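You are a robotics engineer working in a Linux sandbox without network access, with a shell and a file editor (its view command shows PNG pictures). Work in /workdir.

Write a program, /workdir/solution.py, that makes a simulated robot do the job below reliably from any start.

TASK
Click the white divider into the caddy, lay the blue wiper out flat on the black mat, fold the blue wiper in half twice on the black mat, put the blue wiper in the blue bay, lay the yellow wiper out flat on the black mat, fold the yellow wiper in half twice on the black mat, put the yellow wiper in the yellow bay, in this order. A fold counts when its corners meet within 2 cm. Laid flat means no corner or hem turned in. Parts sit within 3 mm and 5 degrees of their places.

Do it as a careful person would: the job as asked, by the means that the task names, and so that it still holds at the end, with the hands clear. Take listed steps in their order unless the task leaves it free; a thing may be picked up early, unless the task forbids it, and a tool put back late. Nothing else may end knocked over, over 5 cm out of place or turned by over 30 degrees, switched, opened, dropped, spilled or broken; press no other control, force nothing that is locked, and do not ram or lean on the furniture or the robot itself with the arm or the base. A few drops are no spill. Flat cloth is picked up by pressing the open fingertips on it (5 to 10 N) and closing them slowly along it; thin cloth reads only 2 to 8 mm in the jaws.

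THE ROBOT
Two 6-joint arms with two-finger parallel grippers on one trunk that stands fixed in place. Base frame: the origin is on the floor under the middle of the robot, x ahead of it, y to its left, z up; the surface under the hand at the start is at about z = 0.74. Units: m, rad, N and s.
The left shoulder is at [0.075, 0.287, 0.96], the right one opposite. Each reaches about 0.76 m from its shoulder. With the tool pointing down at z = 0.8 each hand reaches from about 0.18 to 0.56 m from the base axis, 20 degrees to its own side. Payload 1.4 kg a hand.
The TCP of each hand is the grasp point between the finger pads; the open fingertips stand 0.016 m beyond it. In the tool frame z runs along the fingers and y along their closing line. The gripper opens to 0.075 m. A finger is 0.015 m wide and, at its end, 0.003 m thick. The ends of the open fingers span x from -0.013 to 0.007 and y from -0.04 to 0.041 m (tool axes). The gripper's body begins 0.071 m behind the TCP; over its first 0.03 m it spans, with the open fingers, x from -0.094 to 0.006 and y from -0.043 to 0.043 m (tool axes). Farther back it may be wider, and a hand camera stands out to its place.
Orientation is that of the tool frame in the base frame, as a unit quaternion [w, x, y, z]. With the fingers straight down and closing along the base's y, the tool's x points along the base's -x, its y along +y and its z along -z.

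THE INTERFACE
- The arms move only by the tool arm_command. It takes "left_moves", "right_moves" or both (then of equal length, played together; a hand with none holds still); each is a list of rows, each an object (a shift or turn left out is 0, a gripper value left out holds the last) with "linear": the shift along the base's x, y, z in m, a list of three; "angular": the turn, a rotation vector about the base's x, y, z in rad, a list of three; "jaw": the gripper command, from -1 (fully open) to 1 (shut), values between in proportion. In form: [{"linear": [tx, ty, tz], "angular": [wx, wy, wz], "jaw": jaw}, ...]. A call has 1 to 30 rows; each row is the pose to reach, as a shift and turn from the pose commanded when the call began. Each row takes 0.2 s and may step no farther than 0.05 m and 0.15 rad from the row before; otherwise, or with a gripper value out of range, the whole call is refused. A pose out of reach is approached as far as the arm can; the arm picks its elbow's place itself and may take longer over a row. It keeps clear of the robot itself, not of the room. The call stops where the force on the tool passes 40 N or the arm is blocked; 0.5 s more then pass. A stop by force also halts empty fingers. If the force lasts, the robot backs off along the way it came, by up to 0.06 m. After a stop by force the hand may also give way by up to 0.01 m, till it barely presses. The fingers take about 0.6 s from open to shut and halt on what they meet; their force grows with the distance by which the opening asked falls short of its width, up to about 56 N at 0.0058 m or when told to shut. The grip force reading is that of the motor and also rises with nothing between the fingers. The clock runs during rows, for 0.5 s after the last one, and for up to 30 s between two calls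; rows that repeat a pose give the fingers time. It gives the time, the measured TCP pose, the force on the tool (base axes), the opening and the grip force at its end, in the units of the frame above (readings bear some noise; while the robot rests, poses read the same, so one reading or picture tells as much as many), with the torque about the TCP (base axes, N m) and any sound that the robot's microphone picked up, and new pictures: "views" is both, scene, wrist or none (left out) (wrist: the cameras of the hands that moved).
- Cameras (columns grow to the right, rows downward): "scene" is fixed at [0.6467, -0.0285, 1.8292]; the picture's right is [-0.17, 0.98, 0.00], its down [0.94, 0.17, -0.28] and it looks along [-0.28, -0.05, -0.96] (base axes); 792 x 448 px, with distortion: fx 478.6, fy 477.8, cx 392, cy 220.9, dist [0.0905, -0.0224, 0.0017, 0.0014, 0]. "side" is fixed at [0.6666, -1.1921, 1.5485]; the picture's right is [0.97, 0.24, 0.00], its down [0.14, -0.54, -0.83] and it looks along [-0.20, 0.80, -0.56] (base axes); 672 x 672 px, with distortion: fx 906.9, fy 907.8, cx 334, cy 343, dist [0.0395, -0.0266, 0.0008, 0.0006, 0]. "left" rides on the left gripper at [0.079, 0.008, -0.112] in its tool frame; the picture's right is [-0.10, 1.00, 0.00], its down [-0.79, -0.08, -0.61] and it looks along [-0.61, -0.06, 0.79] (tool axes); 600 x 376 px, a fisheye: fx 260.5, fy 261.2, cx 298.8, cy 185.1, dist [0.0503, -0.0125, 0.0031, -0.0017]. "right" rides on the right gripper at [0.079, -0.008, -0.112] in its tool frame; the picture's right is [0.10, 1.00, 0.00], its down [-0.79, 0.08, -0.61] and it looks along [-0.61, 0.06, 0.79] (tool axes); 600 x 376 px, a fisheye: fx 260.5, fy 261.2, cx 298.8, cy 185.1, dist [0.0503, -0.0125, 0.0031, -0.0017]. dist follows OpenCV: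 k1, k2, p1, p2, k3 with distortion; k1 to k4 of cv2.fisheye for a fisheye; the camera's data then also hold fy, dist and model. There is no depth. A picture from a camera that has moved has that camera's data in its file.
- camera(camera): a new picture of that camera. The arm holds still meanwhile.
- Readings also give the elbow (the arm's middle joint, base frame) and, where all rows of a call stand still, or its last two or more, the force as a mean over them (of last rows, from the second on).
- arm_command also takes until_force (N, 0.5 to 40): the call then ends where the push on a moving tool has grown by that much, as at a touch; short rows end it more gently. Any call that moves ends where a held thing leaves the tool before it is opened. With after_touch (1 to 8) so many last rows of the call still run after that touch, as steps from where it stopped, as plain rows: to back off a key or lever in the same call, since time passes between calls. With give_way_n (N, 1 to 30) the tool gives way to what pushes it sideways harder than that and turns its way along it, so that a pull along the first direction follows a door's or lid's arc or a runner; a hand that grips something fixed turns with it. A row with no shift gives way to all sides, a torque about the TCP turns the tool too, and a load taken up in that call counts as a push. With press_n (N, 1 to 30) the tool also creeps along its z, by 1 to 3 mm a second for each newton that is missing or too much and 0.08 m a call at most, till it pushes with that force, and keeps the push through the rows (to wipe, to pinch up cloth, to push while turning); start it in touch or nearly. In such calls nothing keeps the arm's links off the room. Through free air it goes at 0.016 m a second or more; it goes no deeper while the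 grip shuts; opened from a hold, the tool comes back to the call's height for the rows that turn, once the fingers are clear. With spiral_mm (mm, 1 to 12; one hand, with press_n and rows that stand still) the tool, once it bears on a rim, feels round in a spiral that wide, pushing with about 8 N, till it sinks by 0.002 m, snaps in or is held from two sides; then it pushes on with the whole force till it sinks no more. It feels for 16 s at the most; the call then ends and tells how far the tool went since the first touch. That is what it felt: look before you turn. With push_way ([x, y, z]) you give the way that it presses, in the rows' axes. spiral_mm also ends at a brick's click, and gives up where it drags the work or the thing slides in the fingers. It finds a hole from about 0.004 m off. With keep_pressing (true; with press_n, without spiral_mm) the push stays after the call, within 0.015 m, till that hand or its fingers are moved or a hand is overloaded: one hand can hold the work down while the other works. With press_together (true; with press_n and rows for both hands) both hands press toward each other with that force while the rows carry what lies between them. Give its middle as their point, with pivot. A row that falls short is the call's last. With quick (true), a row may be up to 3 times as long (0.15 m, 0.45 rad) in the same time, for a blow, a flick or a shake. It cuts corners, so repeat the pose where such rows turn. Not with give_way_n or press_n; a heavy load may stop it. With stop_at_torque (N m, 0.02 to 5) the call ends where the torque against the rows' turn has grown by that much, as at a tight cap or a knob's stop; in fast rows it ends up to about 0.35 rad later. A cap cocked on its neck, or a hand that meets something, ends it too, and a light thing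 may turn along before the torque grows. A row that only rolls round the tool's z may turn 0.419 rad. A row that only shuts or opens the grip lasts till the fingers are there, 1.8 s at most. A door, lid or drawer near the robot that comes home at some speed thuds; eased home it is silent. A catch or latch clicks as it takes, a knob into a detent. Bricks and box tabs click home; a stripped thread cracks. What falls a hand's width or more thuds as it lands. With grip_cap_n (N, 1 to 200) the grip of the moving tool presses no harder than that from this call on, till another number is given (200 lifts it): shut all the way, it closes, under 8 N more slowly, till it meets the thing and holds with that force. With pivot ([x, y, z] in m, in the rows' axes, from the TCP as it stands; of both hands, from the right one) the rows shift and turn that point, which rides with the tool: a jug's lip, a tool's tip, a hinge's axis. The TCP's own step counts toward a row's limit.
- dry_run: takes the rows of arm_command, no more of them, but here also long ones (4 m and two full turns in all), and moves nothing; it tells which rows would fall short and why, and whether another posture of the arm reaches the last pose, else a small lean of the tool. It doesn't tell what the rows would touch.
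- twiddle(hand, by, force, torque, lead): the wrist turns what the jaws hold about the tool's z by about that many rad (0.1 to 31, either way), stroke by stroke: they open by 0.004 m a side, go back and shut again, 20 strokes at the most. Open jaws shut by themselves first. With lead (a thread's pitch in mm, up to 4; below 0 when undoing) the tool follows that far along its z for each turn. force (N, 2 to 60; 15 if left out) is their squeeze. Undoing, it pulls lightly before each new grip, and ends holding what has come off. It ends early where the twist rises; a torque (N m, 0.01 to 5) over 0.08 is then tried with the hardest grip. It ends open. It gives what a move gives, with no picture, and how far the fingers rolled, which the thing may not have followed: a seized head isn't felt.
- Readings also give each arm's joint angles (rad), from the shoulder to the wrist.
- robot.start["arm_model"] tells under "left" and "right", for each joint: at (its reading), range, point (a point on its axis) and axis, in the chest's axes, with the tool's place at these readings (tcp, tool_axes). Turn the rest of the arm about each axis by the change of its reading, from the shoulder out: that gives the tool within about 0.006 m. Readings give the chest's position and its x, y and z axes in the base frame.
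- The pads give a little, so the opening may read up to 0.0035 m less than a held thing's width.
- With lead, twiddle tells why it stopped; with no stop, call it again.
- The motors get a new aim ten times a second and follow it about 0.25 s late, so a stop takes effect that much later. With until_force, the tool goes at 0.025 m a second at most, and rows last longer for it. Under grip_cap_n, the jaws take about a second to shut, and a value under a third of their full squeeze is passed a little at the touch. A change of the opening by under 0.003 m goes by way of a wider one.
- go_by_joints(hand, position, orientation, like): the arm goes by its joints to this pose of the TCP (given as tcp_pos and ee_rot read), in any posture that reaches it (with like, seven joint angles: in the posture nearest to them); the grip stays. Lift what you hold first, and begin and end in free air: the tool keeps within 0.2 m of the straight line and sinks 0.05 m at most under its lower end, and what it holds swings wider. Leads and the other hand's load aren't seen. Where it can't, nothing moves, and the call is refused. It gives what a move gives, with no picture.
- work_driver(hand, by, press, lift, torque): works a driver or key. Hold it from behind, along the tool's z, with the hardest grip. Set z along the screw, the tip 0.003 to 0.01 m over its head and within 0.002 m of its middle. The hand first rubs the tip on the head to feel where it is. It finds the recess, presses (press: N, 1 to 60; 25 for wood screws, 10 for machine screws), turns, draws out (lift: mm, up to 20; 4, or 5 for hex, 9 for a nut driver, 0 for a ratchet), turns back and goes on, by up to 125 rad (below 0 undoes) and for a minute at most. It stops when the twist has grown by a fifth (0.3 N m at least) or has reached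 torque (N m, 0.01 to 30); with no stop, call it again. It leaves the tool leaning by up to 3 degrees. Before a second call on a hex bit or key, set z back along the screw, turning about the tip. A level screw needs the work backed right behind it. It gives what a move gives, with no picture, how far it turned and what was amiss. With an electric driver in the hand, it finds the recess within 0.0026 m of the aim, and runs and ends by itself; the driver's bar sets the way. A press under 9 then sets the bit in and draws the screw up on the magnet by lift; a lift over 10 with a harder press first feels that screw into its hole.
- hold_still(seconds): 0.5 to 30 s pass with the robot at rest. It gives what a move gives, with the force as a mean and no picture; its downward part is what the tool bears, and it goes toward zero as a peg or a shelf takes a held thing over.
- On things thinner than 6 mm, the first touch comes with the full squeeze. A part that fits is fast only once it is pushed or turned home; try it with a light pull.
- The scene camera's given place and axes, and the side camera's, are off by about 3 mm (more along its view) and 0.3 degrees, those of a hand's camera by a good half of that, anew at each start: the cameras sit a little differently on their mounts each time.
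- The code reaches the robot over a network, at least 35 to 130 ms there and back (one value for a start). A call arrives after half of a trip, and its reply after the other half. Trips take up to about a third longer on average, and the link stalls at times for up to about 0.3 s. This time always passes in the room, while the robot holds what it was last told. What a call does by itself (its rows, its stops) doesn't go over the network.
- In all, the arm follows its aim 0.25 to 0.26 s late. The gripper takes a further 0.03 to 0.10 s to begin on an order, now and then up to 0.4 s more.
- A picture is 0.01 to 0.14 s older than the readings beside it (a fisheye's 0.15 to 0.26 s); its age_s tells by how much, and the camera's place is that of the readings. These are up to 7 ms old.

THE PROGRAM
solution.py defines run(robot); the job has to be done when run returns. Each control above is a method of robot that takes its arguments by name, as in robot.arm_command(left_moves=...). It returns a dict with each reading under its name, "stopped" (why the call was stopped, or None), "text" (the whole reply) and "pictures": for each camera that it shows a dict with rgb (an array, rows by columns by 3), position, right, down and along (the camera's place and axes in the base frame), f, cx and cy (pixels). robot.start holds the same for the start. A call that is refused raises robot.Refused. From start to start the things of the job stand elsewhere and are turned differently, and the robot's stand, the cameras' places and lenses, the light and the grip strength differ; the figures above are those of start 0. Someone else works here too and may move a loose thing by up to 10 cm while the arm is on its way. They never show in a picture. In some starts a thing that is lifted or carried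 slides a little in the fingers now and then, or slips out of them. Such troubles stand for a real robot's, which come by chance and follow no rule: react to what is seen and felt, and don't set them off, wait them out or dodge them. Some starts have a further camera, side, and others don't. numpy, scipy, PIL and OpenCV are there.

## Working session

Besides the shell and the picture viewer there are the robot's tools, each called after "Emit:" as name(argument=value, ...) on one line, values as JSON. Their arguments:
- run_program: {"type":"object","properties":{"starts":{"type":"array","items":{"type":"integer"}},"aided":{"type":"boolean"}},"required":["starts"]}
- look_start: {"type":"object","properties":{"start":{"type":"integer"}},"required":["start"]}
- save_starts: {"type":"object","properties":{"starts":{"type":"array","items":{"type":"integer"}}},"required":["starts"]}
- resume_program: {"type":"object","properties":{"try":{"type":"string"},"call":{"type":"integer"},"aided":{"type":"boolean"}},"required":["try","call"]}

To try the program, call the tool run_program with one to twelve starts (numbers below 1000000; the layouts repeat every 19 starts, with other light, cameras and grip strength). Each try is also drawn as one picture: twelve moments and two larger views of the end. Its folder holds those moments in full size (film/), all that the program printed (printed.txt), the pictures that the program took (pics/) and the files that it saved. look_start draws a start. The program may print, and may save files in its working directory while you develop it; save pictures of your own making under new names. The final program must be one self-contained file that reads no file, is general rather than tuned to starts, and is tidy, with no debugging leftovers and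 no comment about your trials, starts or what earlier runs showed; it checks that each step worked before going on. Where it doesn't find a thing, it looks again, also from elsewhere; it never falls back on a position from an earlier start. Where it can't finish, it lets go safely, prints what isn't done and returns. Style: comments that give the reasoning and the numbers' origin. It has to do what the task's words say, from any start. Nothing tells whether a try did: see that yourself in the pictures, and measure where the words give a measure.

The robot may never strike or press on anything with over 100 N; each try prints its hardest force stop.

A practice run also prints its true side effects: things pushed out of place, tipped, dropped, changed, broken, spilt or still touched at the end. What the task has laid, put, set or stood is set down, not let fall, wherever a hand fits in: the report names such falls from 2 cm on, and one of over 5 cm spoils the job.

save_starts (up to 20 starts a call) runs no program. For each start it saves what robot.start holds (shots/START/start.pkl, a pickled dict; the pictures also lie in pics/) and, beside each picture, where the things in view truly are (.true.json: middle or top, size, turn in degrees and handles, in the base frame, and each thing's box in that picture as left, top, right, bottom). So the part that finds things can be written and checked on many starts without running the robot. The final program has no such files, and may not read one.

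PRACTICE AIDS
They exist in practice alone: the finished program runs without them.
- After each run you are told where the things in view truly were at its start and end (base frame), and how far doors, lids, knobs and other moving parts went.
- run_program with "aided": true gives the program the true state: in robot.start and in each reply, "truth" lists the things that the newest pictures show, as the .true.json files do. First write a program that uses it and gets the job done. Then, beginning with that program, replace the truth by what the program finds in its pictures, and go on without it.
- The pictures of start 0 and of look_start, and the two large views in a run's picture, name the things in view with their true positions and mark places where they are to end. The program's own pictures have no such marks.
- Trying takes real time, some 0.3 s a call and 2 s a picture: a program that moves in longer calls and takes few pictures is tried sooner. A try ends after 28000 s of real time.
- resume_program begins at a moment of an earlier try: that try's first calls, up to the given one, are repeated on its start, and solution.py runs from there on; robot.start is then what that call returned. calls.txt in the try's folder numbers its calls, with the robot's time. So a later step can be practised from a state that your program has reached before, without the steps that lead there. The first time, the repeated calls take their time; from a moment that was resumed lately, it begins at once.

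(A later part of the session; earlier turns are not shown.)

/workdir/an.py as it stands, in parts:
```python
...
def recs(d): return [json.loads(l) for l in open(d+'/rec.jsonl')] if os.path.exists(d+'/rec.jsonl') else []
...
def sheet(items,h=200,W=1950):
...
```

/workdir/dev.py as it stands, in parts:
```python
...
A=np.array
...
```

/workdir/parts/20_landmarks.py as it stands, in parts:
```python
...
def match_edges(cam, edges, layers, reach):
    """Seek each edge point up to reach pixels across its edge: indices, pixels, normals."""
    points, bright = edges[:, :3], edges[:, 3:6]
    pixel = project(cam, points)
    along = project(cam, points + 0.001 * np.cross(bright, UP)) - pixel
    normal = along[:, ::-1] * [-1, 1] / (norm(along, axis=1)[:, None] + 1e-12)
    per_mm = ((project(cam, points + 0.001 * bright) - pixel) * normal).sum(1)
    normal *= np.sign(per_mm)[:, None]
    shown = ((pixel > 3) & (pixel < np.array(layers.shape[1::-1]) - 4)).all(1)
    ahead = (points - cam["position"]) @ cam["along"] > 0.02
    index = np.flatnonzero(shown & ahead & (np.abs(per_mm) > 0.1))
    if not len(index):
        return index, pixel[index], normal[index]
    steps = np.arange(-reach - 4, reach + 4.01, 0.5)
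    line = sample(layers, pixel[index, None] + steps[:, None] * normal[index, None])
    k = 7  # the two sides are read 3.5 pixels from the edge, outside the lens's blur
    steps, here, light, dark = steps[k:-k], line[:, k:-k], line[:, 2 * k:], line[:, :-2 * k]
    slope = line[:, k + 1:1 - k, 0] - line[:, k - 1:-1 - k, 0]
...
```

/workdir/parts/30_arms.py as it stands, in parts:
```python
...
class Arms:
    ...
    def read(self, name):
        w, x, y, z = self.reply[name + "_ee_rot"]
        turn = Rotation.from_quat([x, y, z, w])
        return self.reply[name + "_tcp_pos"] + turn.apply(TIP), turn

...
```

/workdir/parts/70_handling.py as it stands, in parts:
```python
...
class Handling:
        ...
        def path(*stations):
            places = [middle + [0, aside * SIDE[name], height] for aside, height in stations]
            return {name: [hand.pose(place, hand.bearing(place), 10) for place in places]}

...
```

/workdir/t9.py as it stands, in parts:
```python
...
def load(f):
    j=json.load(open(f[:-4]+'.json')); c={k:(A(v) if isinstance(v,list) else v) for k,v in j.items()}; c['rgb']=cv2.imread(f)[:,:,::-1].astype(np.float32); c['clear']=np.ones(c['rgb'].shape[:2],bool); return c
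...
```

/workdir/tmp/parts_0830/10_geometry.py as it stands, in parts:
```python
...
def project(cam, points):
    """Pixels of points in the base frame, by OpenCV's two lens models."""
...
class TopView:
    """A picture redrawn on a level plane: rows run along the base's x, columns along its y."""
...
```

```bash
cd /workdir; cat tmp/feat.py; python3 tmp/feat.py 289; python3 tmp/pin4.py 289; cat an.py
```

```text
import sys; sys.path.insert(0,'/workdir')
from dev import *
import an
rows=[]
for d in an.dirs(*sys.argv[1:]):
    for a in an.attempts(d):
        if 'fold2' not in a: continue
        r=a['fold2']; cam,T,b=pickle.load(open(glob.glob(d+'/k%03d_*fold2.pkl'%r['i'])[0],'rb')); B=Bench.__new__(Bench); B.__dict__=b
        o=Outline.find(cam,B,a['col']); q=Quad(o); ang=heading(q.corners[1]-q.corners[0]); u,v=toward(q.angle),toward(q.angle+90); p=o.points-q.middle; X,Y=p@u*1e3,p@v*1e3
        C=A(r['C'])[a['o']]; S=(C-C[3])*1e3
        rows.append((spread(C),'%s %4s%s =%2d/%2d | sides %s | xl %3d yf %3d wav %2d blunt %s sh %3d share %d| %s (%s)'%(d.split('/')[-1][:3],a['s'],a['col'][0],spread(C),spread(C[:,:2]),an.I(q.sides*1e3-140),np.ptp(X[Y>20])-140,np.ptp(Y[X>20])-140,q.waviness*1e3,an.I(q.bluntness[2:]*1e3),q.shear*1e3,o.share*1e3,an.I(S[:3,0]),an.I(S[:3,1]))))
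builtins.print('\n'.join(r[1] for r in sorted(rows)))
289  223y = 7/ 5 | sides   3   1   5   0 | xl   5 yf   2 wav  2 blunt  17  15 sh  -3 share 253|   1  -2   1 (  3   2  -2)
289  224b = 8/ 6 | sides   6   8  12   6 | xl  11 yf  10 wav  1 blunt  20  19 sh   0 share 269|   5   1   1 (  2   1   6)
289  227y = 8/ 2 | sides   5   1   6   6 | xl   7 yf   4 wav  2 blunt  17  19 sh  -4 share 259|   2   0   1 (  0   0   2)
289  227b = 9/ 3 | sides   8   4   7   5 | xl   7 yf   5 wav  1 blunt  15  17 sh  -4 share 263|   3   1   1 ( -2  -2  -2)
289  220y =10/ 7 | sides   6   4  11   5 | xl  10 yf   5 wav  0 blunt  21  25 sh  -3 share 264|   1   4   0 (  7   5   4)
289  236y =12/11 | sides   5   5   9   6 | xl   7 yf   5 wav  2 blunt  20  23 sh  -3 share 259|   7   5   4 (  9   9   5)
289  226b =12/ 8 | sides   3   4   5   5 | xl   7 yf   6 wav  1 blunt  13  15 sh  -3 share 262|   8   4   1 (  4   0   1)
289  221b =13/10 | sides   4   5   8   6 | xl   7 yf   6 wav  2 blunt  17  16 sh  -1 share 265|   4   2   2 ( 10   8   7)
289  229b =13/10 | sides   5   5  14   7 | xl  12 yf   7 wav  2 blunt  17  24 sh  -4 share 271|  10   6   1 (  2   2   2)
289  220b =13/12 | sides   7   7  17   6 | xl  15 yf   7 wav  1 blunt  18  29 sh  -6 share 272|  11   9   2 (  5   3   7)
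289  230b =14/10 | sides   7   4   7   4 | xl   8 yf   5 wav  2 blunt  13  15 sh  -1 share 264|  -2  -5  -1 (  7   3  10)
289  229y =16/15 | sides   5   3   5   4 | xl   6 yf   5 wav  1 blunt  22  17 sh   0 share 258|  -4  -6   0 ( 15  11   6)
289  224y =17/12 | sides   2   3   6   3 | xl   3 yf   2 wav  2 blunt  20  19 sh  -3 share 250|  10   8   7 (  8   8  10)
289  233b =26/24 | sides   4   4  15   5 | xl  12 yf   6 wav  1 blunt  16  28 sh  -6 share 265|  19   9   8 ( 15  14  17)
289  228b =31/29 | sides   8   5   6   5 | xl   7 yf   5 wav  2 blunt  15  20 sh  -4 share 263|  16  16  10 ( 25  23  25)
289  236b =32/32 | sides   6  14  14  13 | xl  23 yf  13 wav 11 blunt  26  45 sh  -9 share 284|   3  -5 -28 ( 16  11  17)
289  223b =32/28 | sides   8   5   9   7 | xl   8 yf   6 wav  1 blunt  19  22 sh  -5 share 266|  20  21  17 ( 14  19  19)
0 220b.1 o1 sh  8 a  1 |  1  15 L276 g56 d  2   4 e  2   7 | -2  16 L285 g57 d  4  10 e -2  -2 |aim  9   9 lag  2  -2 m  9   0 =13/12 bay 11
0 220y.1 o1 sh  3 a  1 |  1  17 L285 g56 d  3   2 e  0   4 |  0  17 L280 g57 d  4   5 e  3  -2 |aim  3   2 lag  2  -2 m  2   4 =10/7 bay 7
0 221b.1 o1 sh  8 a  0 | -1  14 L285 g9  d  2   7 e  2   7 | -1  17 L286 g56 d  1   6 e -2  -2 |aim  2   5 lag  3  -1 m  2   6 =13/10 bay 10
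0 223b.1 o1 sh 16 a  0 | -6  15 L273 g53 d 18  20 e 17  19 | -1  14 L280 g53 d  1   1 e  1   5 |aim 13  12 lag  2   0 m 12   7 =32/28 bay 29
0 223y.1 o1 sh  6 a  0 |  0  16 L282 g53 d  2  -1 e  1  -2 |  1  16 L284 g53 d  1   3 e -3  -1 |aim  1   4 lag  1  -2 m -1   3 =7/5
0 224b.1 o1 sh  8 a  1 | -2  16 L287 g55 d  1   7 e  1   6 |  1  18 L288 g55 d  1   5 e -4  -1 |aim  2   2 lag  1  -2 m  2  -2 =8/6 bay 8
0 224y.1 o1 sh  8 a  0 | -5  19 L280 g55 d 12   6 e  7  10 |  1  17 L286 g55 d  1   3 e -2   0 |aim  6   5 lag  1  -3 m  6   3 =17/12
0 226b.1 o1 sh 11 a -1 | -1  18 L280 g6  d  5  -4 e  1   1 |  6  13 L280 g52 d -8  13 e -4  -4 |aim  3   3 lag  3  -2 m  6   1 =12/8 bay 11
0 227b.1 o1 sh  4 a -1 | -1  15 L284 g14 d  2  -2 e  1  -2 |  2  16 L286 g7  d  5   8 e -2   0 |aim  1   3 lag  1  -2 m  2  -1 =9/3 bay 12
0 227y.1 o1 sh  2 a  0 |  1  14 L284 g59 d  2   2 e  1   2 |  2  17 L285 g59 d  0   2 e -2   0 |aim -1   5 lag  2   0 m  0  -1 =8/2
0 228b.1 o1 sh 16 a  0 | -6  19 L279 g7  d 11  23 e 10  25 |  4  16 L282 g56 d  3  10 e  0  -2 |aim  9  12 lag  1  -1 m 11  12 =31/29 bay 26
0 229b.1 o1 sh  6 a  1 |  1  17 L286 g58 d  4  -1 e  1   2 |  0  16 L287 g6  d -1   2 e -4   0 |aim  4   1 lag  3  -2 m  8   1 =13/10 bay 15
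0 229y.1 o1 sh  9 a  0 |  0  18 L285 g7  d  2   5 e  0   6 |  1  16 L283 g57 d  2  10 e -2  -4 |aim  0   0 lag  1  -1 m -5  10 =16/15
0 230b.1 o1 sh 12 a  0 |  0  17 L283 g8  d  1   9 e -1  10 | -1  17 L286 g8  d  2   9 e -3  -4 |aim  0   3 lag  2  -3 m -3   0 =14/10 bay 12
0 233b.1 o1 sh 13 a  0 | -4  20 L274 g55 d 11   9 e  8  17 |  5  15 L275 g10 d -6  12 e-10  -1 |aim  8   9 lag  3   0 m 10   6 =26/24
0 236b.1 o0 sh  0 a  1 |  7  18 L273 g58 d-30  10 e-28  17 |  2  17 L281 g59 d  6  21 e -8  -5 |aim 20   3 lag  0  -3 m 13   5 =32/32 bay 37
0 236y.1 o1 sh  5 a  1 |  0  16 L284 g59 d  6   3 e  4   5 |  1  16 L283 g7  d  3   5 e -2   0 |aim  4   3 lag  2  -3 m  4   6 =12/11
import json,glob,sys,numpy as np,re,cv2,os
from numpy.linalg import norm
A=np.array
def dirs(*runs): return [d for n in runs for d in sorted(glob.glob('/workdir/runs/%03d_*'%int(n)),key=lambda d:int(d.split('start')[-1]))]
def recs(d): return [json.loads(l) for l in open(d+'/rec.jsonl')] if os.path.exists(d+'/rec.jsonl') else []
def spread(C): return max(norm(A(p)-q) for p in C for q in C)*1e3
def frame(a): a=np.radians(a); return A([[np.cos(a),-np.sin(a),0],[np.sin(a),np.cos(a),0],[0,0,1]])*1e3
def I(x): return ' '.join('%3d'%v for v in np.round(np.ravel(x)))
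def attempts(d):
    """one dict per fold attempt; corner order LF, UF, UN, LN"""
    out=[]
    for r in recs(d):
        if r['l']=='flat':
            C=A(r['C']); c=C-C.mean(0); nr,fr,fl,nl=np.argsort(np.arctan2(c[:,1],c[:,0])); out.append(dict(O=[nr,fr,fl,nl],o=[nr,fr,fl,nl],col=r['col'],s=d.split('start')[-1],d=d,all=[])); out[-1]['O']=[nl,fl,fr,nr]
        if out and out[-1]['col']==r['col']: out[-1][r['l']]=r; out[-1]['all'].append(r)
    return out
def sheet(items,h=200,W=1950):
    rows=[[]]; w=0
    for it in items:
        if it is None:
            if rows[-1]: rows.append([]); w=0
            continue
        f,l=it; im=cv2.imread(f) if isinstance(f,str) else f; im=cv2.resize(im,(im.shape[1]*h//im.shape[0],h),interpolation=cv2.INTER_AREA); cv2.putText(im,l,(2,12),0,0.42,(0,0,0),3); cv2.putText(im,l,(2,12),0,0.42,(255,255,255),1)
        if w+im.shape[1]>W: rows.append([]); w=0
        rows[-1].append(im); w+=im.shape[1]
    rows=[np.hstack(r) for r in rows if r]; W=max(r.shape[1] for r in rows); cv2.imwrite('/workdir/tmp/a.png',np.vstack([np.pad(r,((0,0),(0,W-r.shape[1]),(0,0))) for r in rows]))
def table(*runs):
    rows=[]
    print('start shear | fold1 d far,near lat far,near | same turned | G before,ruck,taut xlooks eL eR | end UF UN LN (lat) spread top | stowed')
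    for d in dirs(*runs):
        for a in attempts(d):
            C=A(a['flat']['C'])[a['o']]; v=C[2]+C[3]-C[0]-C[1]; v/=norm(v); V=re.search('VARIANT '+a['col']+' (.)',open(d+'/log.txt').read()); o='%s%4s%s@%-3d'%(V[1] if V else '',a['s'],a['col'][0],a.get('strip',a['flat'])['call'])+I(A([C[2]-C[3]+C[1]-C[0]])@v*500)
            for s in [a[l] for l in('fold1','strip') if l in a]:
                B=frame(s['angle']+90*(s['sides'][1]>s['sides'][0])); g=lambda r:A(r['C'])[a['O']]@B; S=g(s); o+='|'+I(A([S[1]-S[0],S[2]-S[3]]).T[:2])
            G=lambda S:(S[0]-S[1]+S[2]-S[3])[0]; L=lambda l:[r for r in a['all'] if r['l']==l]
            if 'ruck' in a and 'taut_r' in a: t=[r for r in L('tips_r') if r['gap'][1]>0.02]; o+='|'+I([G(g(r)) for r in (t[-1],a['ruck'],a['taut_r'])])+' x%d '%len(t)+I([2*((A(a['ruck'][k])@B)[0]-g(a['ruck'])[:,0].mean()) for k in('ltip','tip')])
            if 'fold2' in a: S=g(a['fold2']); S=S-S[0]; o+='|'+I(S[1:,0])+' ('+I(S[1:,1])+') =%2.0f %2.0f'%(spread(S/1e3),a['fold2']['top']*1e3-743)
            if 'stow' in a: o+='|'+I([spread(r['C']) for r in L('stow')][1:])
            rows.append(o)
    print('\n'.join(sorted(rows)))
def cone(*runs):
    rows=[]
    print('start shear | fold1 top-bottom x,y(along swing): lying, held | end P1 P2 P3 rel P4: x (y) (z) = spread flat top | stowed')
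    for d in dirs(*runs):
        for a in attempts(d):
            C=A(a['flat']['C'])[a['o']]; v=C[2]+C[3]-C[0]-C[1]; v/=norm(v); V=re.search('VARIANT '+a['col']+' (.)',open(d+'/log.txt').read()); o='%s%4s%s@%-3d'%(V[1] if V else '',a['s'],a['col'][0],a['flat']['call'])+I(A([C[2]-C[3]+C[1]-C[0]])@v*500)
            if 'fold1' in a:
                h=a['fold1']['hand']; O=a['o'] if h=='right' else a['o'][::-1]; g=lambda r:A(r['C'])[O]*[1e3,1e3 if h=='right' else -1e3,1e3]; S=g(a['fold1']); o+=' %s|'%h[0]+I((S[2]-S[3])[:2])+','+I((S[1]-S[0])[:2])
            if 'fold2' in a: S=g(a['fold2']); S=S-S[3]; o+='|'+I(S[:3,0])+' ('+I(S[:3,1])+') ('+I(S[:3,2])+') =%2.0f %2.0f %2.0f @%d'%(spread(S/1e3),spread(S[:,:2]/1e3),a['fold2']['top']*1e3-743,a['fold2']['call'])
            if 'stow' in a: o+='|'+I([spread(r['C']) for r in a['all'] if r['l']=='stow'][1:])
            rows.append(o)
    print('\n'.join(sorted(rows)))
def stows(*runs):
    print('change of P1,P2,P3 rel P4 in y: by line-up | scoop (P4 abs) | wall | in | released ; gap, pin travel')
    rows=[]
    for d in dirs(*runs):
        T=open(d+'/log.txt').read()
        for a in attempts(d):
            if 'fold2' not in a: continue
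            R=a['all'][a['all'].index(a['fold2']):]; k=[i for i,r in enumerate(R) if r['l']=='scoop_r']
            if not k: continue
            V=re.search('VARIANT '+a['col']+' (.)',T); g=lambda r:A(r['C'])[a['o']][:,1]*1e3; f=lambda r:(g(r)-g(r)[3])[:3]; k=k[0]; S=[R[0]]+R[k-1:k+4]
            y=[float(re.search(r'^#%d .*\| r \[[^,]*, ([^,]*)'%(R[k]['call']-j),T,re.M)[1]) for j in range(1,4) if re.search(r'^#%d '%(R[k]['call']-j),T,re.M)]
            rows.append('%s%4s%s '%(V[1] if V else '',a['s'],a['col'][0])+' |'.join(I(f(q)-f(p)) for p,q in zip(S,S[1:]))+' ; P4 %d gap %.1f hand %d'%(g(R[k])[3]-g(R[k-1])[3],R[k]['gap'][1]*1e3,(y[0]-y[-1])*1e3)+' end '+I(f(S[-1]))+' =%d'%spread(S[-1]['C']))
    print('\n'.join(sorted(rows)))
def close(run,start,call=2,key='fold2',hand='left'):
    """the corner stack in the first wrist picture after key"""
    import dev
    it=[]
    for d in dirs(run):
        for a in attempts(d):
            if key in a and (start=='all' or a['s']+a['col'][0] in start.split(',')):
                f=[f for f in sorted(glob.glob(d+'/pics/*_%s.png'%hand)) if int(f.split('/')[-1][:3])>=a[key]['call']][:1]
                if f:
                    c={k:A(v) if isinstance(v,list) else v for k,v in json.load(open(f[0][:-3]+'json')).items()}; x,y=dev.project(c,A(a[key]['C']).mean(0)); im=cv2.getRectSubPix(cv2.imread(f[0]),(170,110),(x+45,y+20)); it.append((cv2.resize(im,None,fx=3,fy=3,interpolation=cv2.INTER_CUBIC),a['s']+a['col'][0]))
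    sheet(it,300)
def notes(*runs):
    for d in dirs(*runs):
        t=open(d+'/log.txt').read() if os.path.exists(d+'/log.txt') else open(d+'/printed.txt').read(); R=recs(d)
        ev=[re.sub(r' the |; (trying again|starting over)\.| wiper( flat| away)?|Not done.*',' ',l).strip() for l in t.split('\n') if re.match(r'(Laying|Folding|Unfolding|Putting|Divider|Giving|\w*Error)',l)]
        print(d.split('start')[-1],'done',t.count('Done:'),'sees',[sum(r['l']=='see' and r['col']==c for r in R) for c in('blue','yellow')],re.sub(' +',' ','; '.join('%s%s'%(e,' x%d'%ev.count(e) if ev.count(e)>1 else '') for e in dict.fromkeys(ev)))[:260])
def show(run,start,pat='.',h=160,col=''):
    it=[]
    for s in str(start).split(','):
        for d in [d for d in dirs(run) if s=='all' or d.endswith('start'+s.rstrip('by'))]:
            it+=[(d+'/'+r['im'],'%s %s#%d'%(d.split('start')[-1],r['l'],r['call'])) for r in recs(d) if 'im' in r and re.match(pat,r['l']) and (s[-1] not in 'by' or r['col'][0]==s[-1])]+[None]*(s!='all')
    sheet(it,int(h))
def runs(rs,pat='.',h=200):
    it=[]
    for d in dirs(*rs.split(',')): it+=[(d+'/'+r['im'],'%s %s#%d'%(d.split('/')[-1].replace('start',''),r['l'],r['call'])) for r in recs(d) if 'im' in r and re.match(pat,r['l'])]+[None]
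    sheet(it,int(h))
def folds(*runs):
    print('start flat sides shear | fold1 U-L far(al,lat) near | free Ufar-Lfar z | end rel Lfar: Ufar; Lnear; Unear = spread top | sides | stowed')
    for d in dirs(*runs):
        for a in attempts(d):
            C=A(a['flat']['C'])[a['o']]; o='%4s%s@%-3d'%(a['s'],a['col'][0],a['flat']['call'])+I(norm(np.roll(C,-1,0)-C,axis=1)*1e3-285)+' s'+I((norm(C[0]-C[2])-norm(C[1]-C[3]))*707)
            nr,fr,fl,nl=a['o']; z='held_r1' in a; O=[fr,nr,fl,nl] if z else [nl,fl,nr,fr]; o+=' Z' if z else ' M'
            s=a.get('strip') or a.get('fold1')
            if s:
                B=frame(s['angle']+(-90 if z else 90)*(s['sides'][1]>s['sides'][0])); S=A(s['C'])[O]@B; o+='|'+I((S[1]-S[0])[:2])+','+I((S[3]-S[2])[:2])
                g=lambda l:A(a[l]['C'])[O]*1e3
                if 'free_r2' in a: S=g('free_r2'); o+=' |'+I(S[1]-S[0])
                if 'fold2' in a: S=g('fold2'); S=S-[*S[0,:2],743]; o+=' |'+';'.join(I(x) for x in S[1:])+' =%3.0f %2.0f |'%(spread(S/1e3),a['fold2']['top']*1e3-743)+I(A(a['fold2']['sides'])*1e3-140)
                if 'stow' in a: o+=' |'+I([spread(r['C']) for r in a['all'] if r['l']=='stow'][1:])
            print(o)
def flats(*runs):
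    for d in dirs(*runs):
        o=d.split('start')[-1]+': '
        for l in open(d+'/log.txt'):
            if l.startswith('TEST quad'):
                v=[float(x) for x in re.findall(r'-?[\d.]+',l)]; o+='(%d)'%(v[0]*100) if v[0]<0.85 else '(k%d b%d w%d s%d)'%(285-min(v[1:5]),max(v[5:9]),v[9],v[11])
            elif l.startswith('TEST smooth'): o+=''.join(re.findall(r'\d',l.split(']')[0]))
            elif l.startswith(('TEST hang','TEST tow l','TEST tow r','TEST swivel','TEST fetch')): o+=l[5].upper()+''.join(x[0].lower() for x in re.findall('Nip|Scoop',l))
            elif l.startswith('Laying'): o+='!'
            elif re.match(r'REC \d+ flat',l): o+=' // '
        print(o)
def tips(run,n=24):
    """the worst corners of the accepted flat states"""
    it=[]
    for d in dirs(run):
        for a in attempts(d):
            r=a['flat']; Q=A(r['Q']); C=A(r['C']); im=cv2.imread(d+'/'+r['im']); m=Q.mean(0)
            for i,q in enumerate(Q):
                c=C[norm(C-q,axis=1).argmin()]; off=(C-C.mean(0))[norm(C-q,axis=1).argmin()]; inn=(norm((q-m)[:2])-norm(off[:2]))*1e3; y,x=((q+(m-q)*0.06-m)[:2]/0.38*300+150)
                it.append((inn+c[2]*1e3-744,cv2.resize(cv2.getRectSubPix(im,(44,44),(x,y)),(160,160),interpolation=cv2.INTER_CUBIC),'%s%s.%d in%d z%d b%d'%(a['s'],a['col'][0],i,inn,c[2]*1e3-743,r['blunt'][i]*1e3)))
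    it.sort(key=lambda x:-x[0]); sheet([x[1:] for x in it[:int(n)]],160)
def stages(run,start,pat='.'):
    for d in dirs(run):
        for a in attempts(d):
            if a['s']+a['col'][0] in start.split(',') or start=='all':
                for r in a['all']:
                    if re.match(pat,r['l']): print('%s %-9s'%(a['s']+a['col'][0],r['l']),' |'.join(I(c) for c in A(r['C'])[a['o']]*1e3-[0,0,743]),' '.join(k+' '+I(A(r[k])*1e3-[0,0,743]) for k in('corner','tip') if k in r))
def gees(*runs):
    print('per right look: gap z: m far,near e')
    for d in dirs(*runs):
        for a in attempts(d):
            if 'taut_r' not in a: continue
            s=a['strip']; B=frame(s['angle']); S0=A(s['C'])[a['O']]@B; V=re.search('VARIANT '+a['col']+' (.)',open(d+'/log.txt').read()); o=(V[1] if V else '')+' '+a['s']+a['col'][0]
            for r in a['all']:
                if r['l'] in('tips_r','taut_r'): S=A(r['C'])[a['O']]@B; t=A(r['tip'])@B; D=S-S0; o+=' |%d z%d: %d,%d e%d'%(r['gap'][1]*1e3,t[2]-743,(D[0]-D[1])[0],(D[2]-D[3])[0],2*(t[0]-S[:,0].mean()))
            print(o)
def mirror(*runs):
    print('near minus far half (mean of plies), along,lat: mirror at taut | hung (+apart) | down | end || m far near: hung, down, end')
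    for d in dirs(*runs):
        for a in attempts(d):
            if 'taut_r' not in a or 'fold2' not in a: continue
            B=frame(a['strip']['angle']); g=lambda l:A(a[l]['C'])[a['O']]@B; R=A(a['taut_r']['tip'])@B; Lt=A(a['taut_l']['tip'])@B; v=(Lt-R)[:2]; sp=norm(v); v/=sp; u=A([v[1],-v[0]]); V=re.search('VARIANT '+a['col']+' (.)',open(d+'/log.txt').read())
            T=(g('taut_r')-R)[:,:2]; f,n=T[:2].mean(0),T[2:].mean(0); D=lambda S:S[2:].mean(0)-S[:2].mean(0); H=g('hung2'); m=lambda x:I([x[0]-x[1],x[3]-x[2]])
            print((V[1] if V else ''),a['s']+a['col'][0],I([-(n@u)-f@u,(n-f)@v]),'|',I([-D(H)[2],D(H)[1],D(H)[0]]),'|',I(D(g('down'))[:2]),'|',I(D(g('fold2'))[:2]),'||',m(-H[:,2]),',',m(g('down')[:,0]),',',m(g('fold2')[:,0]),'| line %d span %d inset'%(np.degrees(np.arctan2(-v[0],v[1])),sp),I([f@v,n@v]),'len',I([f@u]))
if __name__=='__main__':
    os.system('date +%T'); [globals()[f](*sys.argv[2:]) for f in sys.argv[1].split('+')]
```

```bash
cd /workdir; python3 an.py notes+flats 289; python3 an.py show 289 223b,228b,233b,236b,224y,230y 'flat|fold2' 300
```

```text
09:00:42
220 done 2 sees [7, 4] Folding: its corners do not meet
221 done 1 sees [7, 11] Laying blue : it is not in fingers x2
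222 done 0 sees [14, 0] Folding: it is not in fingers; Giving up: it is not in fingers
223 done 2 sees [10, 6] 
224 done 2 sees [7, 9] 
226 done 1 sees [11, 7] Laying blue : it is not in fingers
227 done 2 sees [7, 8] 
228 done 1 sees [10, 5] 
229 done 2 sees [7, 4] 
230 done 1 sees [5, 9] Divider: it does not go into slots
233 done 1 sees [20, 0] Laying blue : it is not in fingers; Folding: its corners do not meet
236 done 2 sees [9, 4] Laying blue : it is not in fingers x2; Folding: its corners do not meet
220: (29)T(42)H(k6 b22 w4 s-13)30(k0 b24 w3 s-7)S(k0 b22 w3 s7)30(k1 b26 w3 s11)21(k0 b20 w3 s10) // (32)T(63)H(k15 b18 w11 s5)21(k5 b19 w6 s3) // 
221: (30)H!(29)H!(28)H(k15 b20 w9 s-21)30(k1 b16 w3 s-9)S(k3 b18 w3 s11)30(k0 b17 w3 s9) // (36)T(61)H(78)H(82)T(k36 b19 w11 s12)30(k24 b17 w9 s9)21(k20 b18 w6 s9)21(k1 b16 w3 s-2)S(k14 b16 w9 s11)30(k1 b18 w4 s4)21(k3 b18 w4 s3) // 
222: (29)H(k11 b46 w31 s4)H(k26 b92 w31 s9)H(k14 b91 w30 s4)H(k15 b90 w30 s8)S(k13 b88 w31 s-5)H(k7 b83 w24 s2)H(k79 b38 w50 s26)T(k43 b39 w33 s27)H(k38 b33 w26 s15)H(k19 b29 w16 s9)21(k10 b26 w13 s15)30(k9 b26 w12 s12)21(k6 b26 w9 s9) // 
223: (30)T(41)H(k42 b36 w37 s12)H(k24 b20 w14 s-10)21(k7 b22 w5 s-7)S(k23 b24 w6 s19)30(k12 b24 w9 s12)21(k10 b22 w7 s9)21(k14 b26 w8 s10)30(k10 b26 w9 s9) // (35)T(83)H(k12 b22 w8 s1)30(k5 b20 w5 s2)S(k6 b20 w6 s-3)30(k7 b20 w5 s0) // 
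224: (27)T(40)H(k4 b19 w4 s-12)30(k0 b17 w4 s-7)S(k1 b18 w4 s6)30(k0 b19 w3 s7)21(k-1 b19 w4 s5) // (31)T(49)H(k13 b24 w6 s-2)21(k4 b25 w2 s-3)30(k3 b26 w3 s-5)21(k3 b25 w2 s-4)S(k4 b26 w3 s8)30(k4 b24 w4 s6)21(k5 b24 w3 s3) // 
226: (28)H(76)H(82)H!(68)H(k8 b19 w17 s-11)30(k1 b20 w4 s-3)S(k4 b26 w6 s0)30(k4 b26 w3 s-1)21(k1 b26 w4 s0)30(k2 b26 w3 s0)21(k-1 b26 w3 s1) // (30)T(64)H(78)H(k15 b17 w8 s-1)30(k1 b17 w4 s-6)S(k5 b17 w4 s0)30(k2 b19 w4 s4) // 
227: (28)T(46)H(k17 b20 w9 s-13)30(k1 b16 w4 s-6)S(k8 b16 w4 s6)30(k7 b17 w3 s7)21(k2 b15 w4 s3) // (31)T(42)H(75)H(k11 b22 w9 s-5)30(k5 b22 w6 s-4)S(k5 b20 w7 s-2)30(k5 b20 w6 s-2)21(k7 b20 w7 s-2) // 
228: (31)T(33)S(31)H(62)H(k26 b36 w37 s-7)H(k26 b34 w34 s-4)H(k11 b19 w8 s-1)30(k2 b20 w5 s-5)S(k6 b20 w7 s6)30(k4 b24 w7 s9) // (32)T(61)H(71)H(73)H(k11 b20 w7 s1)30
229: (30)T(42)H(k33 b59 w16 s-23)H(k5 b19 w4 s-4)21(k2 b22 w3 s-4)S(k5 b18 w4 s9)30(k3 b18 w5 s8) // (35)T(56)H(k12 b19 w5 s15)21(k5 b18 w2 s6) // 
230: (30)H(k12 b17 w4 s-14)30(k3 b17 w2 s-6)S(k5 b17 w3 s8)30(k1 b18 w3 s7) // (31)T(63)H(k18 b32 w15 s7)21(k4 b32 w6 s6)30(k12 b28 w10 s1)30(k11 b28 w9 s3)219(k2 b34 w5 s3)30(k13 b30 w10 s-1)21(k3 b32 w6 s3) // 
233: (30)T(30)H(65)H(77)H(83)H(k35 b22 w22 s-5)30(k20 b34 w16 s-12)21(k33 b22 w20 s-16)21(k37 b21 w19 s-19)H(k25 b34 w12 s-7)21(k29 b31 w17 s-13)H!(k28 b32 w19 s-4)30(k9 b24 w8 s-10)S(k43 b32 w18 s14)30(k27 b26 w10 s3)H(k16 b24 w12 s7)30(k14 b30 w8 s4)21(k17 b28 w13 s6)21(k20 b28 w15 s9)30(k14 b32 w9 s5) // 
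236: (26)T(41)H!(40)H!(40)H(43)H(77)H(k37 b34 w14 s21)30(k17 b26 w14 s12)21(k3 b21 w12 s8) // (32)T(61)H(k14 b20 w6 s7)21(k3 b20 w3 s2) // 
09:00:43
```

View /workdir/tmp/a.png

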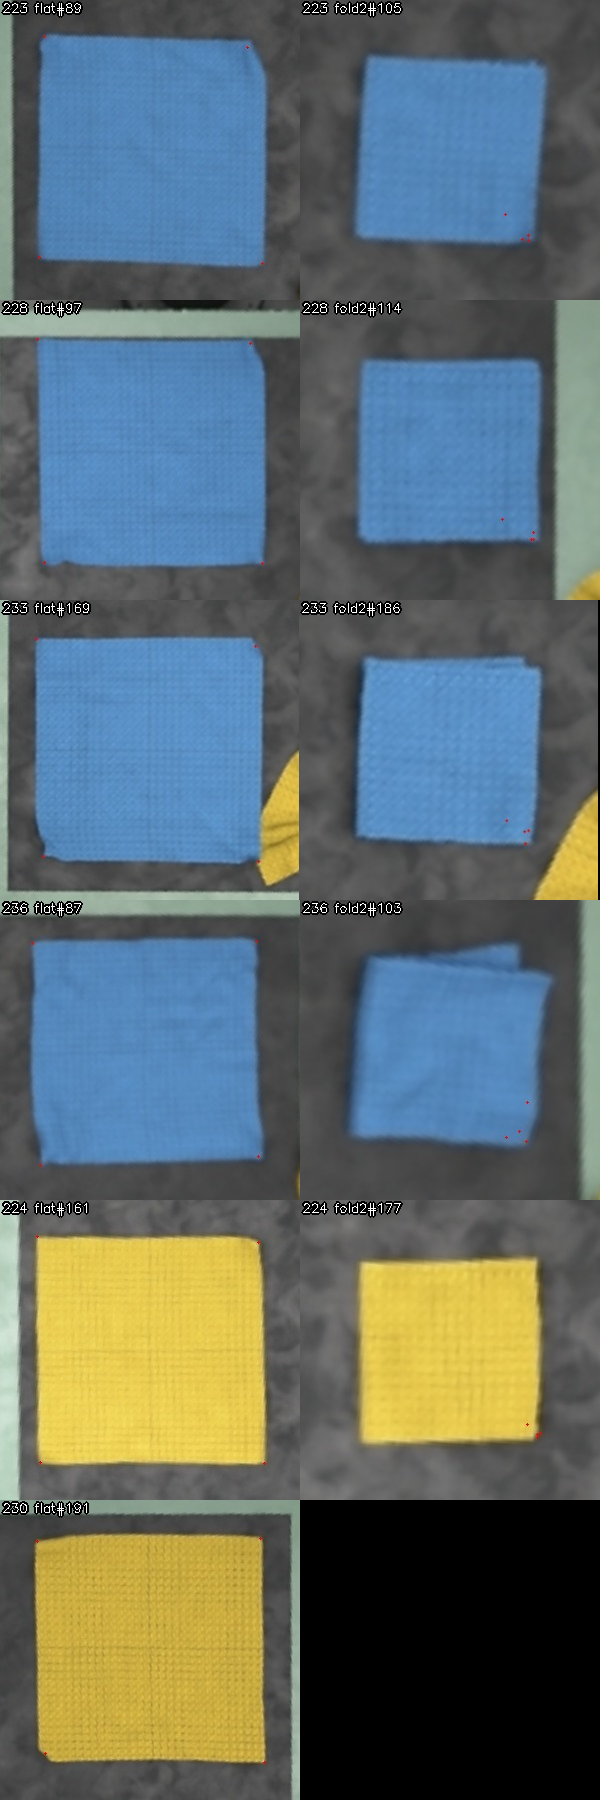

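```bash
cd /workdir; cat > tmp/ears.py <<'E'
import sys; sys.path.insert(0,'/workdir')
from dev import *
import an
it=[]
for key in sys.argv[2].split(','):
    d=glob.glob('/workdir/runs/%s_start%s'%(sys.argv[1],key[:-2]))[0]; R=[r for r in an.recs(d) if r['col'][0]==key[-2] and r['l'] in('see','flat')]
    R=R[:[r['l'] for r in R].index('flat')]; k=norm(A(R[-1]['C'])-R[-1]['Q'][int(key[-1])],axis=1).argmin()
    L=open(d+'/log.txt').read()
    for r in [r for r in R if r['share']>0.8][-9:]:
        cam,T,b=pickle.load(open(glob.glob(d+'/k%03d_*.pkl'%r['i'])[0],'rb')); c=A(r['C'][k]); v=TopView(cam,c-0.04,c+0.04,0.746,0.0004); im=np.ascontiguousarray(np.clip(v.rgb,0,255).astype(np.uint8)[...,::-1]); cv2.circle(im,(100,100),2,(0,0,255),-1)
        nxt=re.search(r'REC %d see\n.*?TEST (smooth .{6}|hang|swivel -?\d+|tow|still)'%r['i'],L,re.S)[1]
        it.append((im,'%s#%d z%d %s>%s'%(key[:4],r['call'],c[2]*1e3-743,r['open'],nxt.replace('smooth ',''))))
    it.append(None)
an.sheet(it,200)
E
python3 tmp/ears.py 289 223b3,228b3,233b3,233b1,224y3,230y1,230y0,226b3
```

```text
(no output)
```

View /workdir/tmp/a.png

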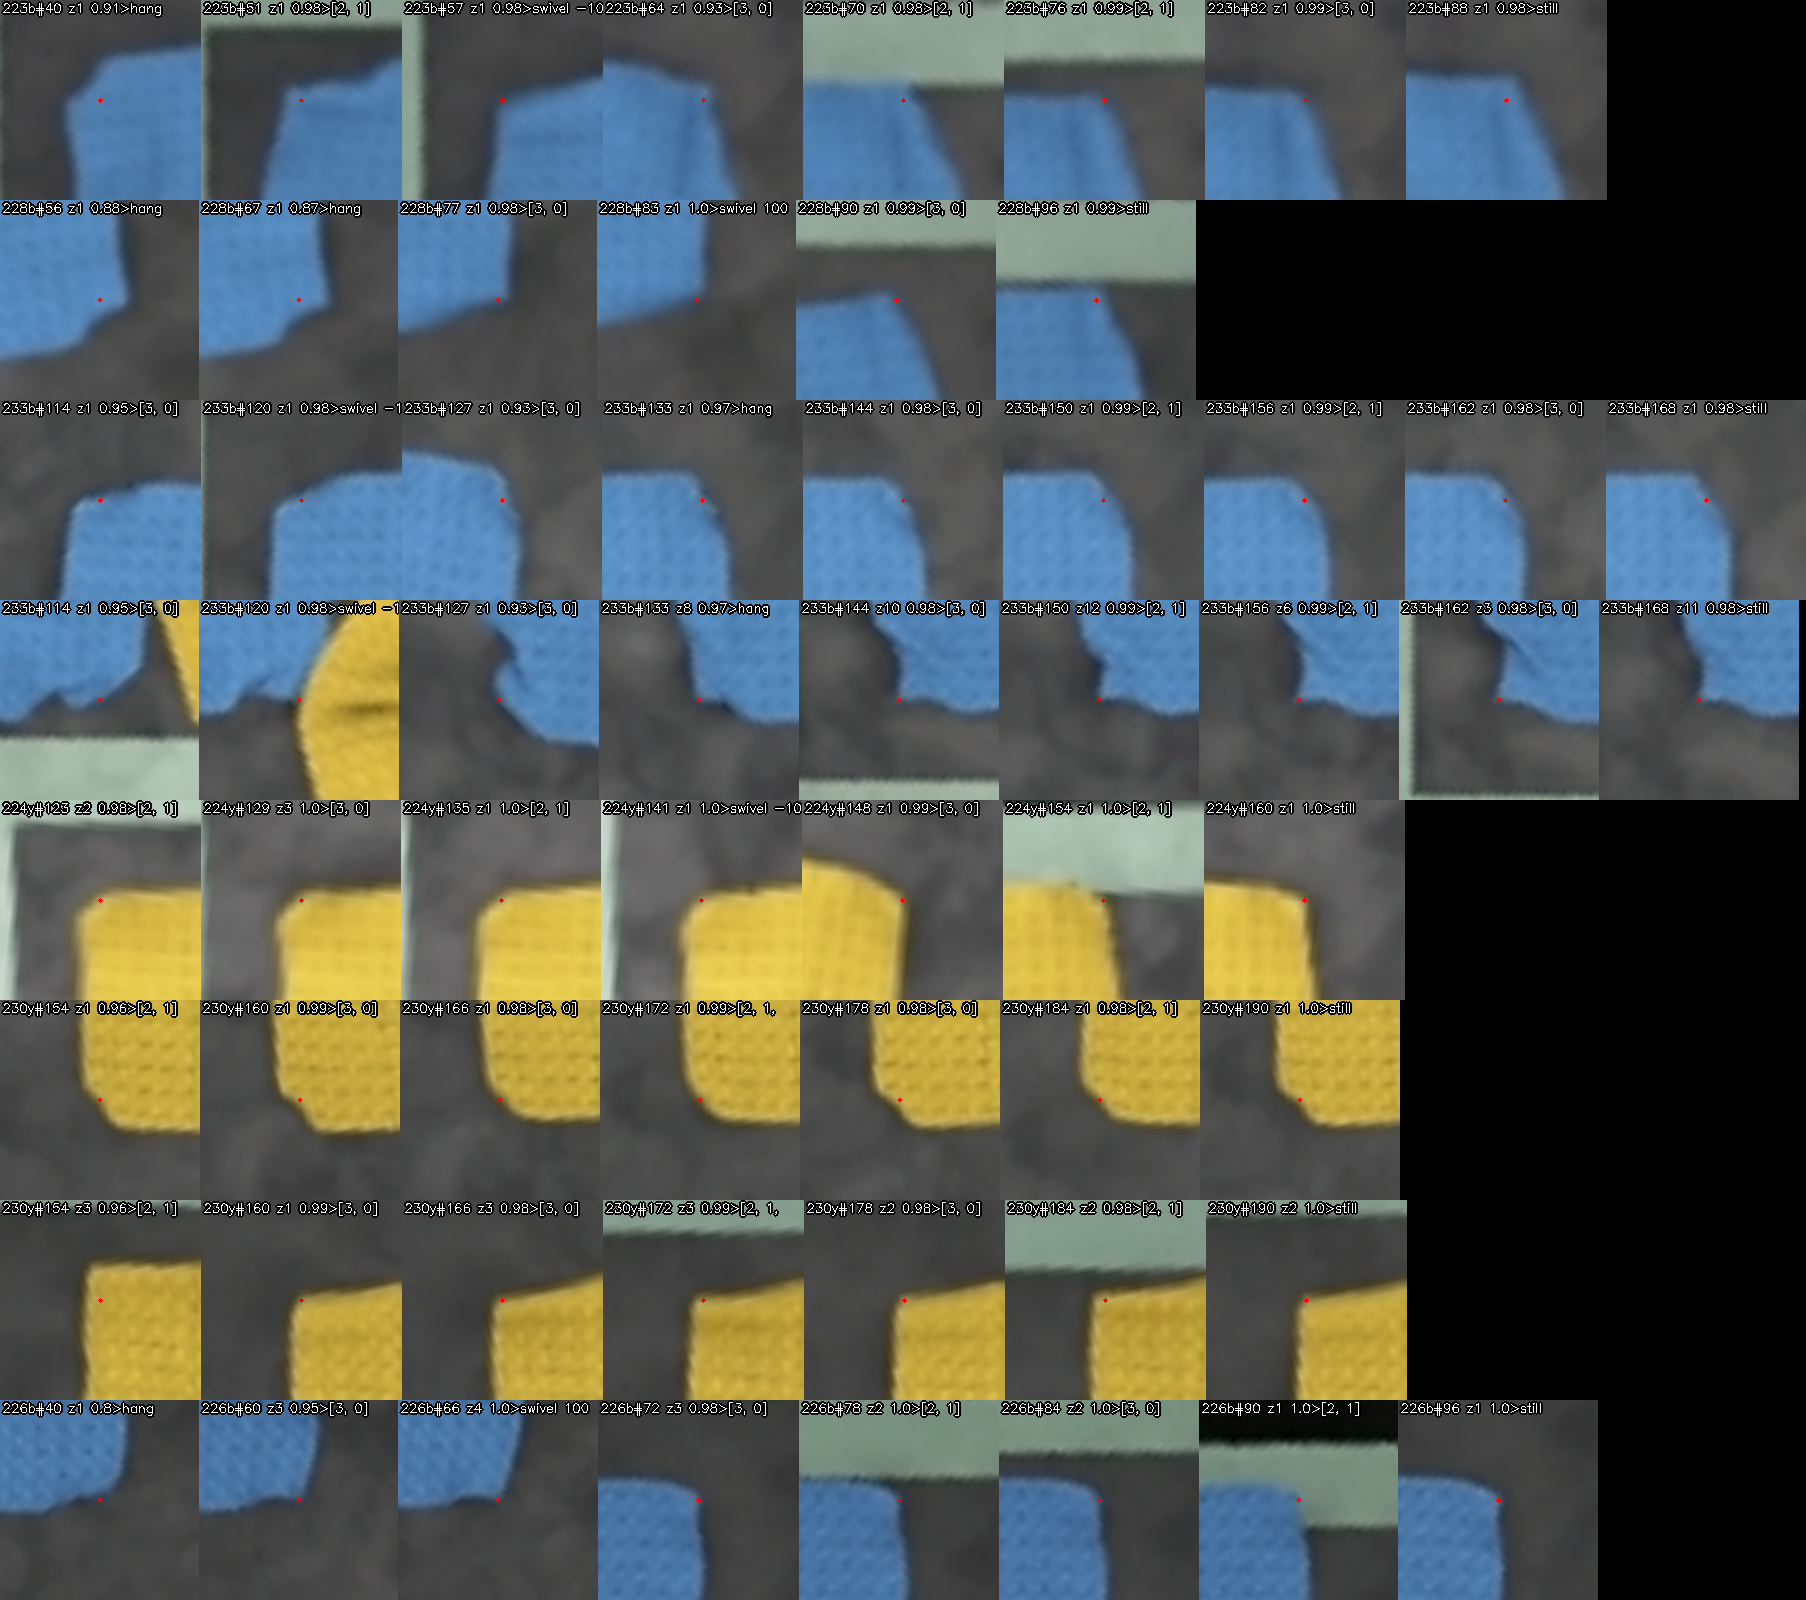

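```bash
cd /workdir; ls runs/289_start228 | grep -v -E '^(p|k)[0-9]'; head -c 600 runs/289_start228/calls.txt; cat > tmp/ears2.py <<'E'
import sys; sys.path.insert(0,'/workdir')
from dev import *
import an
it=[]
for key in sys.argv[2].split(','):
    d=glob.glob('/workdir/runs/%s_start%s'%(sys.argv[1],key[:-2]))[0]; R=[r for r in an.recs(d) if r['col'][0]==key[-2] and r['l'] in('see','flat')]
    R=R[:[r['l'] for r in R].index('flat')+1]; k=norm(A(R[-1]['C'])-R[-1]['Q'][int(key[-1])],axis=1).argmin(); row=[]
    for r in [r for r in R if r['share']>0.8]:
        for f in glob.glob(d+'/pics/%03d_*t.png'%(r['call']+1)):
            c={k:A(v) if isinstance(v,list) else v for k,v in json.load(open(f[:-3]+'json')).items()}; p=A(r['C'][k])
            if norm(p-c['position'])<0.27:
                x,y=project(c,p); im=cv2.getRectSubPix(cv2.imread(f),(120,120),(x,y)); row.append((cv2.resize(np.clip(im*1.4,0,255).astype(np.uint8),None,fx=3,fy=3,interpolation=cv2.INTER_CUBIC),'%s %s'%(key,f.split('/')[-1])))
    it+=row[-5:]+[None]
an.sheet(it,300)
E
python3 tmp/ears2.py 289 223b3,228b3,233b3,230y1,230y0
```

```text
calls.txt
film
film.png
log.txt
pics
printed.txt
rec.jsonl
solution.py
1 5.0 s arm_command
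2 6.2 s camera
3 10.7 s camera
4 14.2 s camera
5 23.9 s arm_command
6 27.1 s arm_command
7 29.4 s arm_command
8 31.5 s arm_command
9 34.1 s arm_command
10 38.8 s arm_command
11 41.0 s arm_command
12 43.1 s arm_command
13 45.9 s arm_command
14 52.3 s arm_command
15 54.4 s arm_command
16 56.4 s arm_command
17 58.2 s arm_command
18 62.0 s arm_command
19 69.3 s arm_command
20 70.5 s arm_command
21 72.5 s arm_command
22 74.3 s arm_command
23 76.1 s arm_command
24 80.7 s arm_command
25 82.7 s arm_command
26 83.8 s arm_command
27 90.4 s arm_command
28 91.6 s arm_command
29 98.0 s 
```

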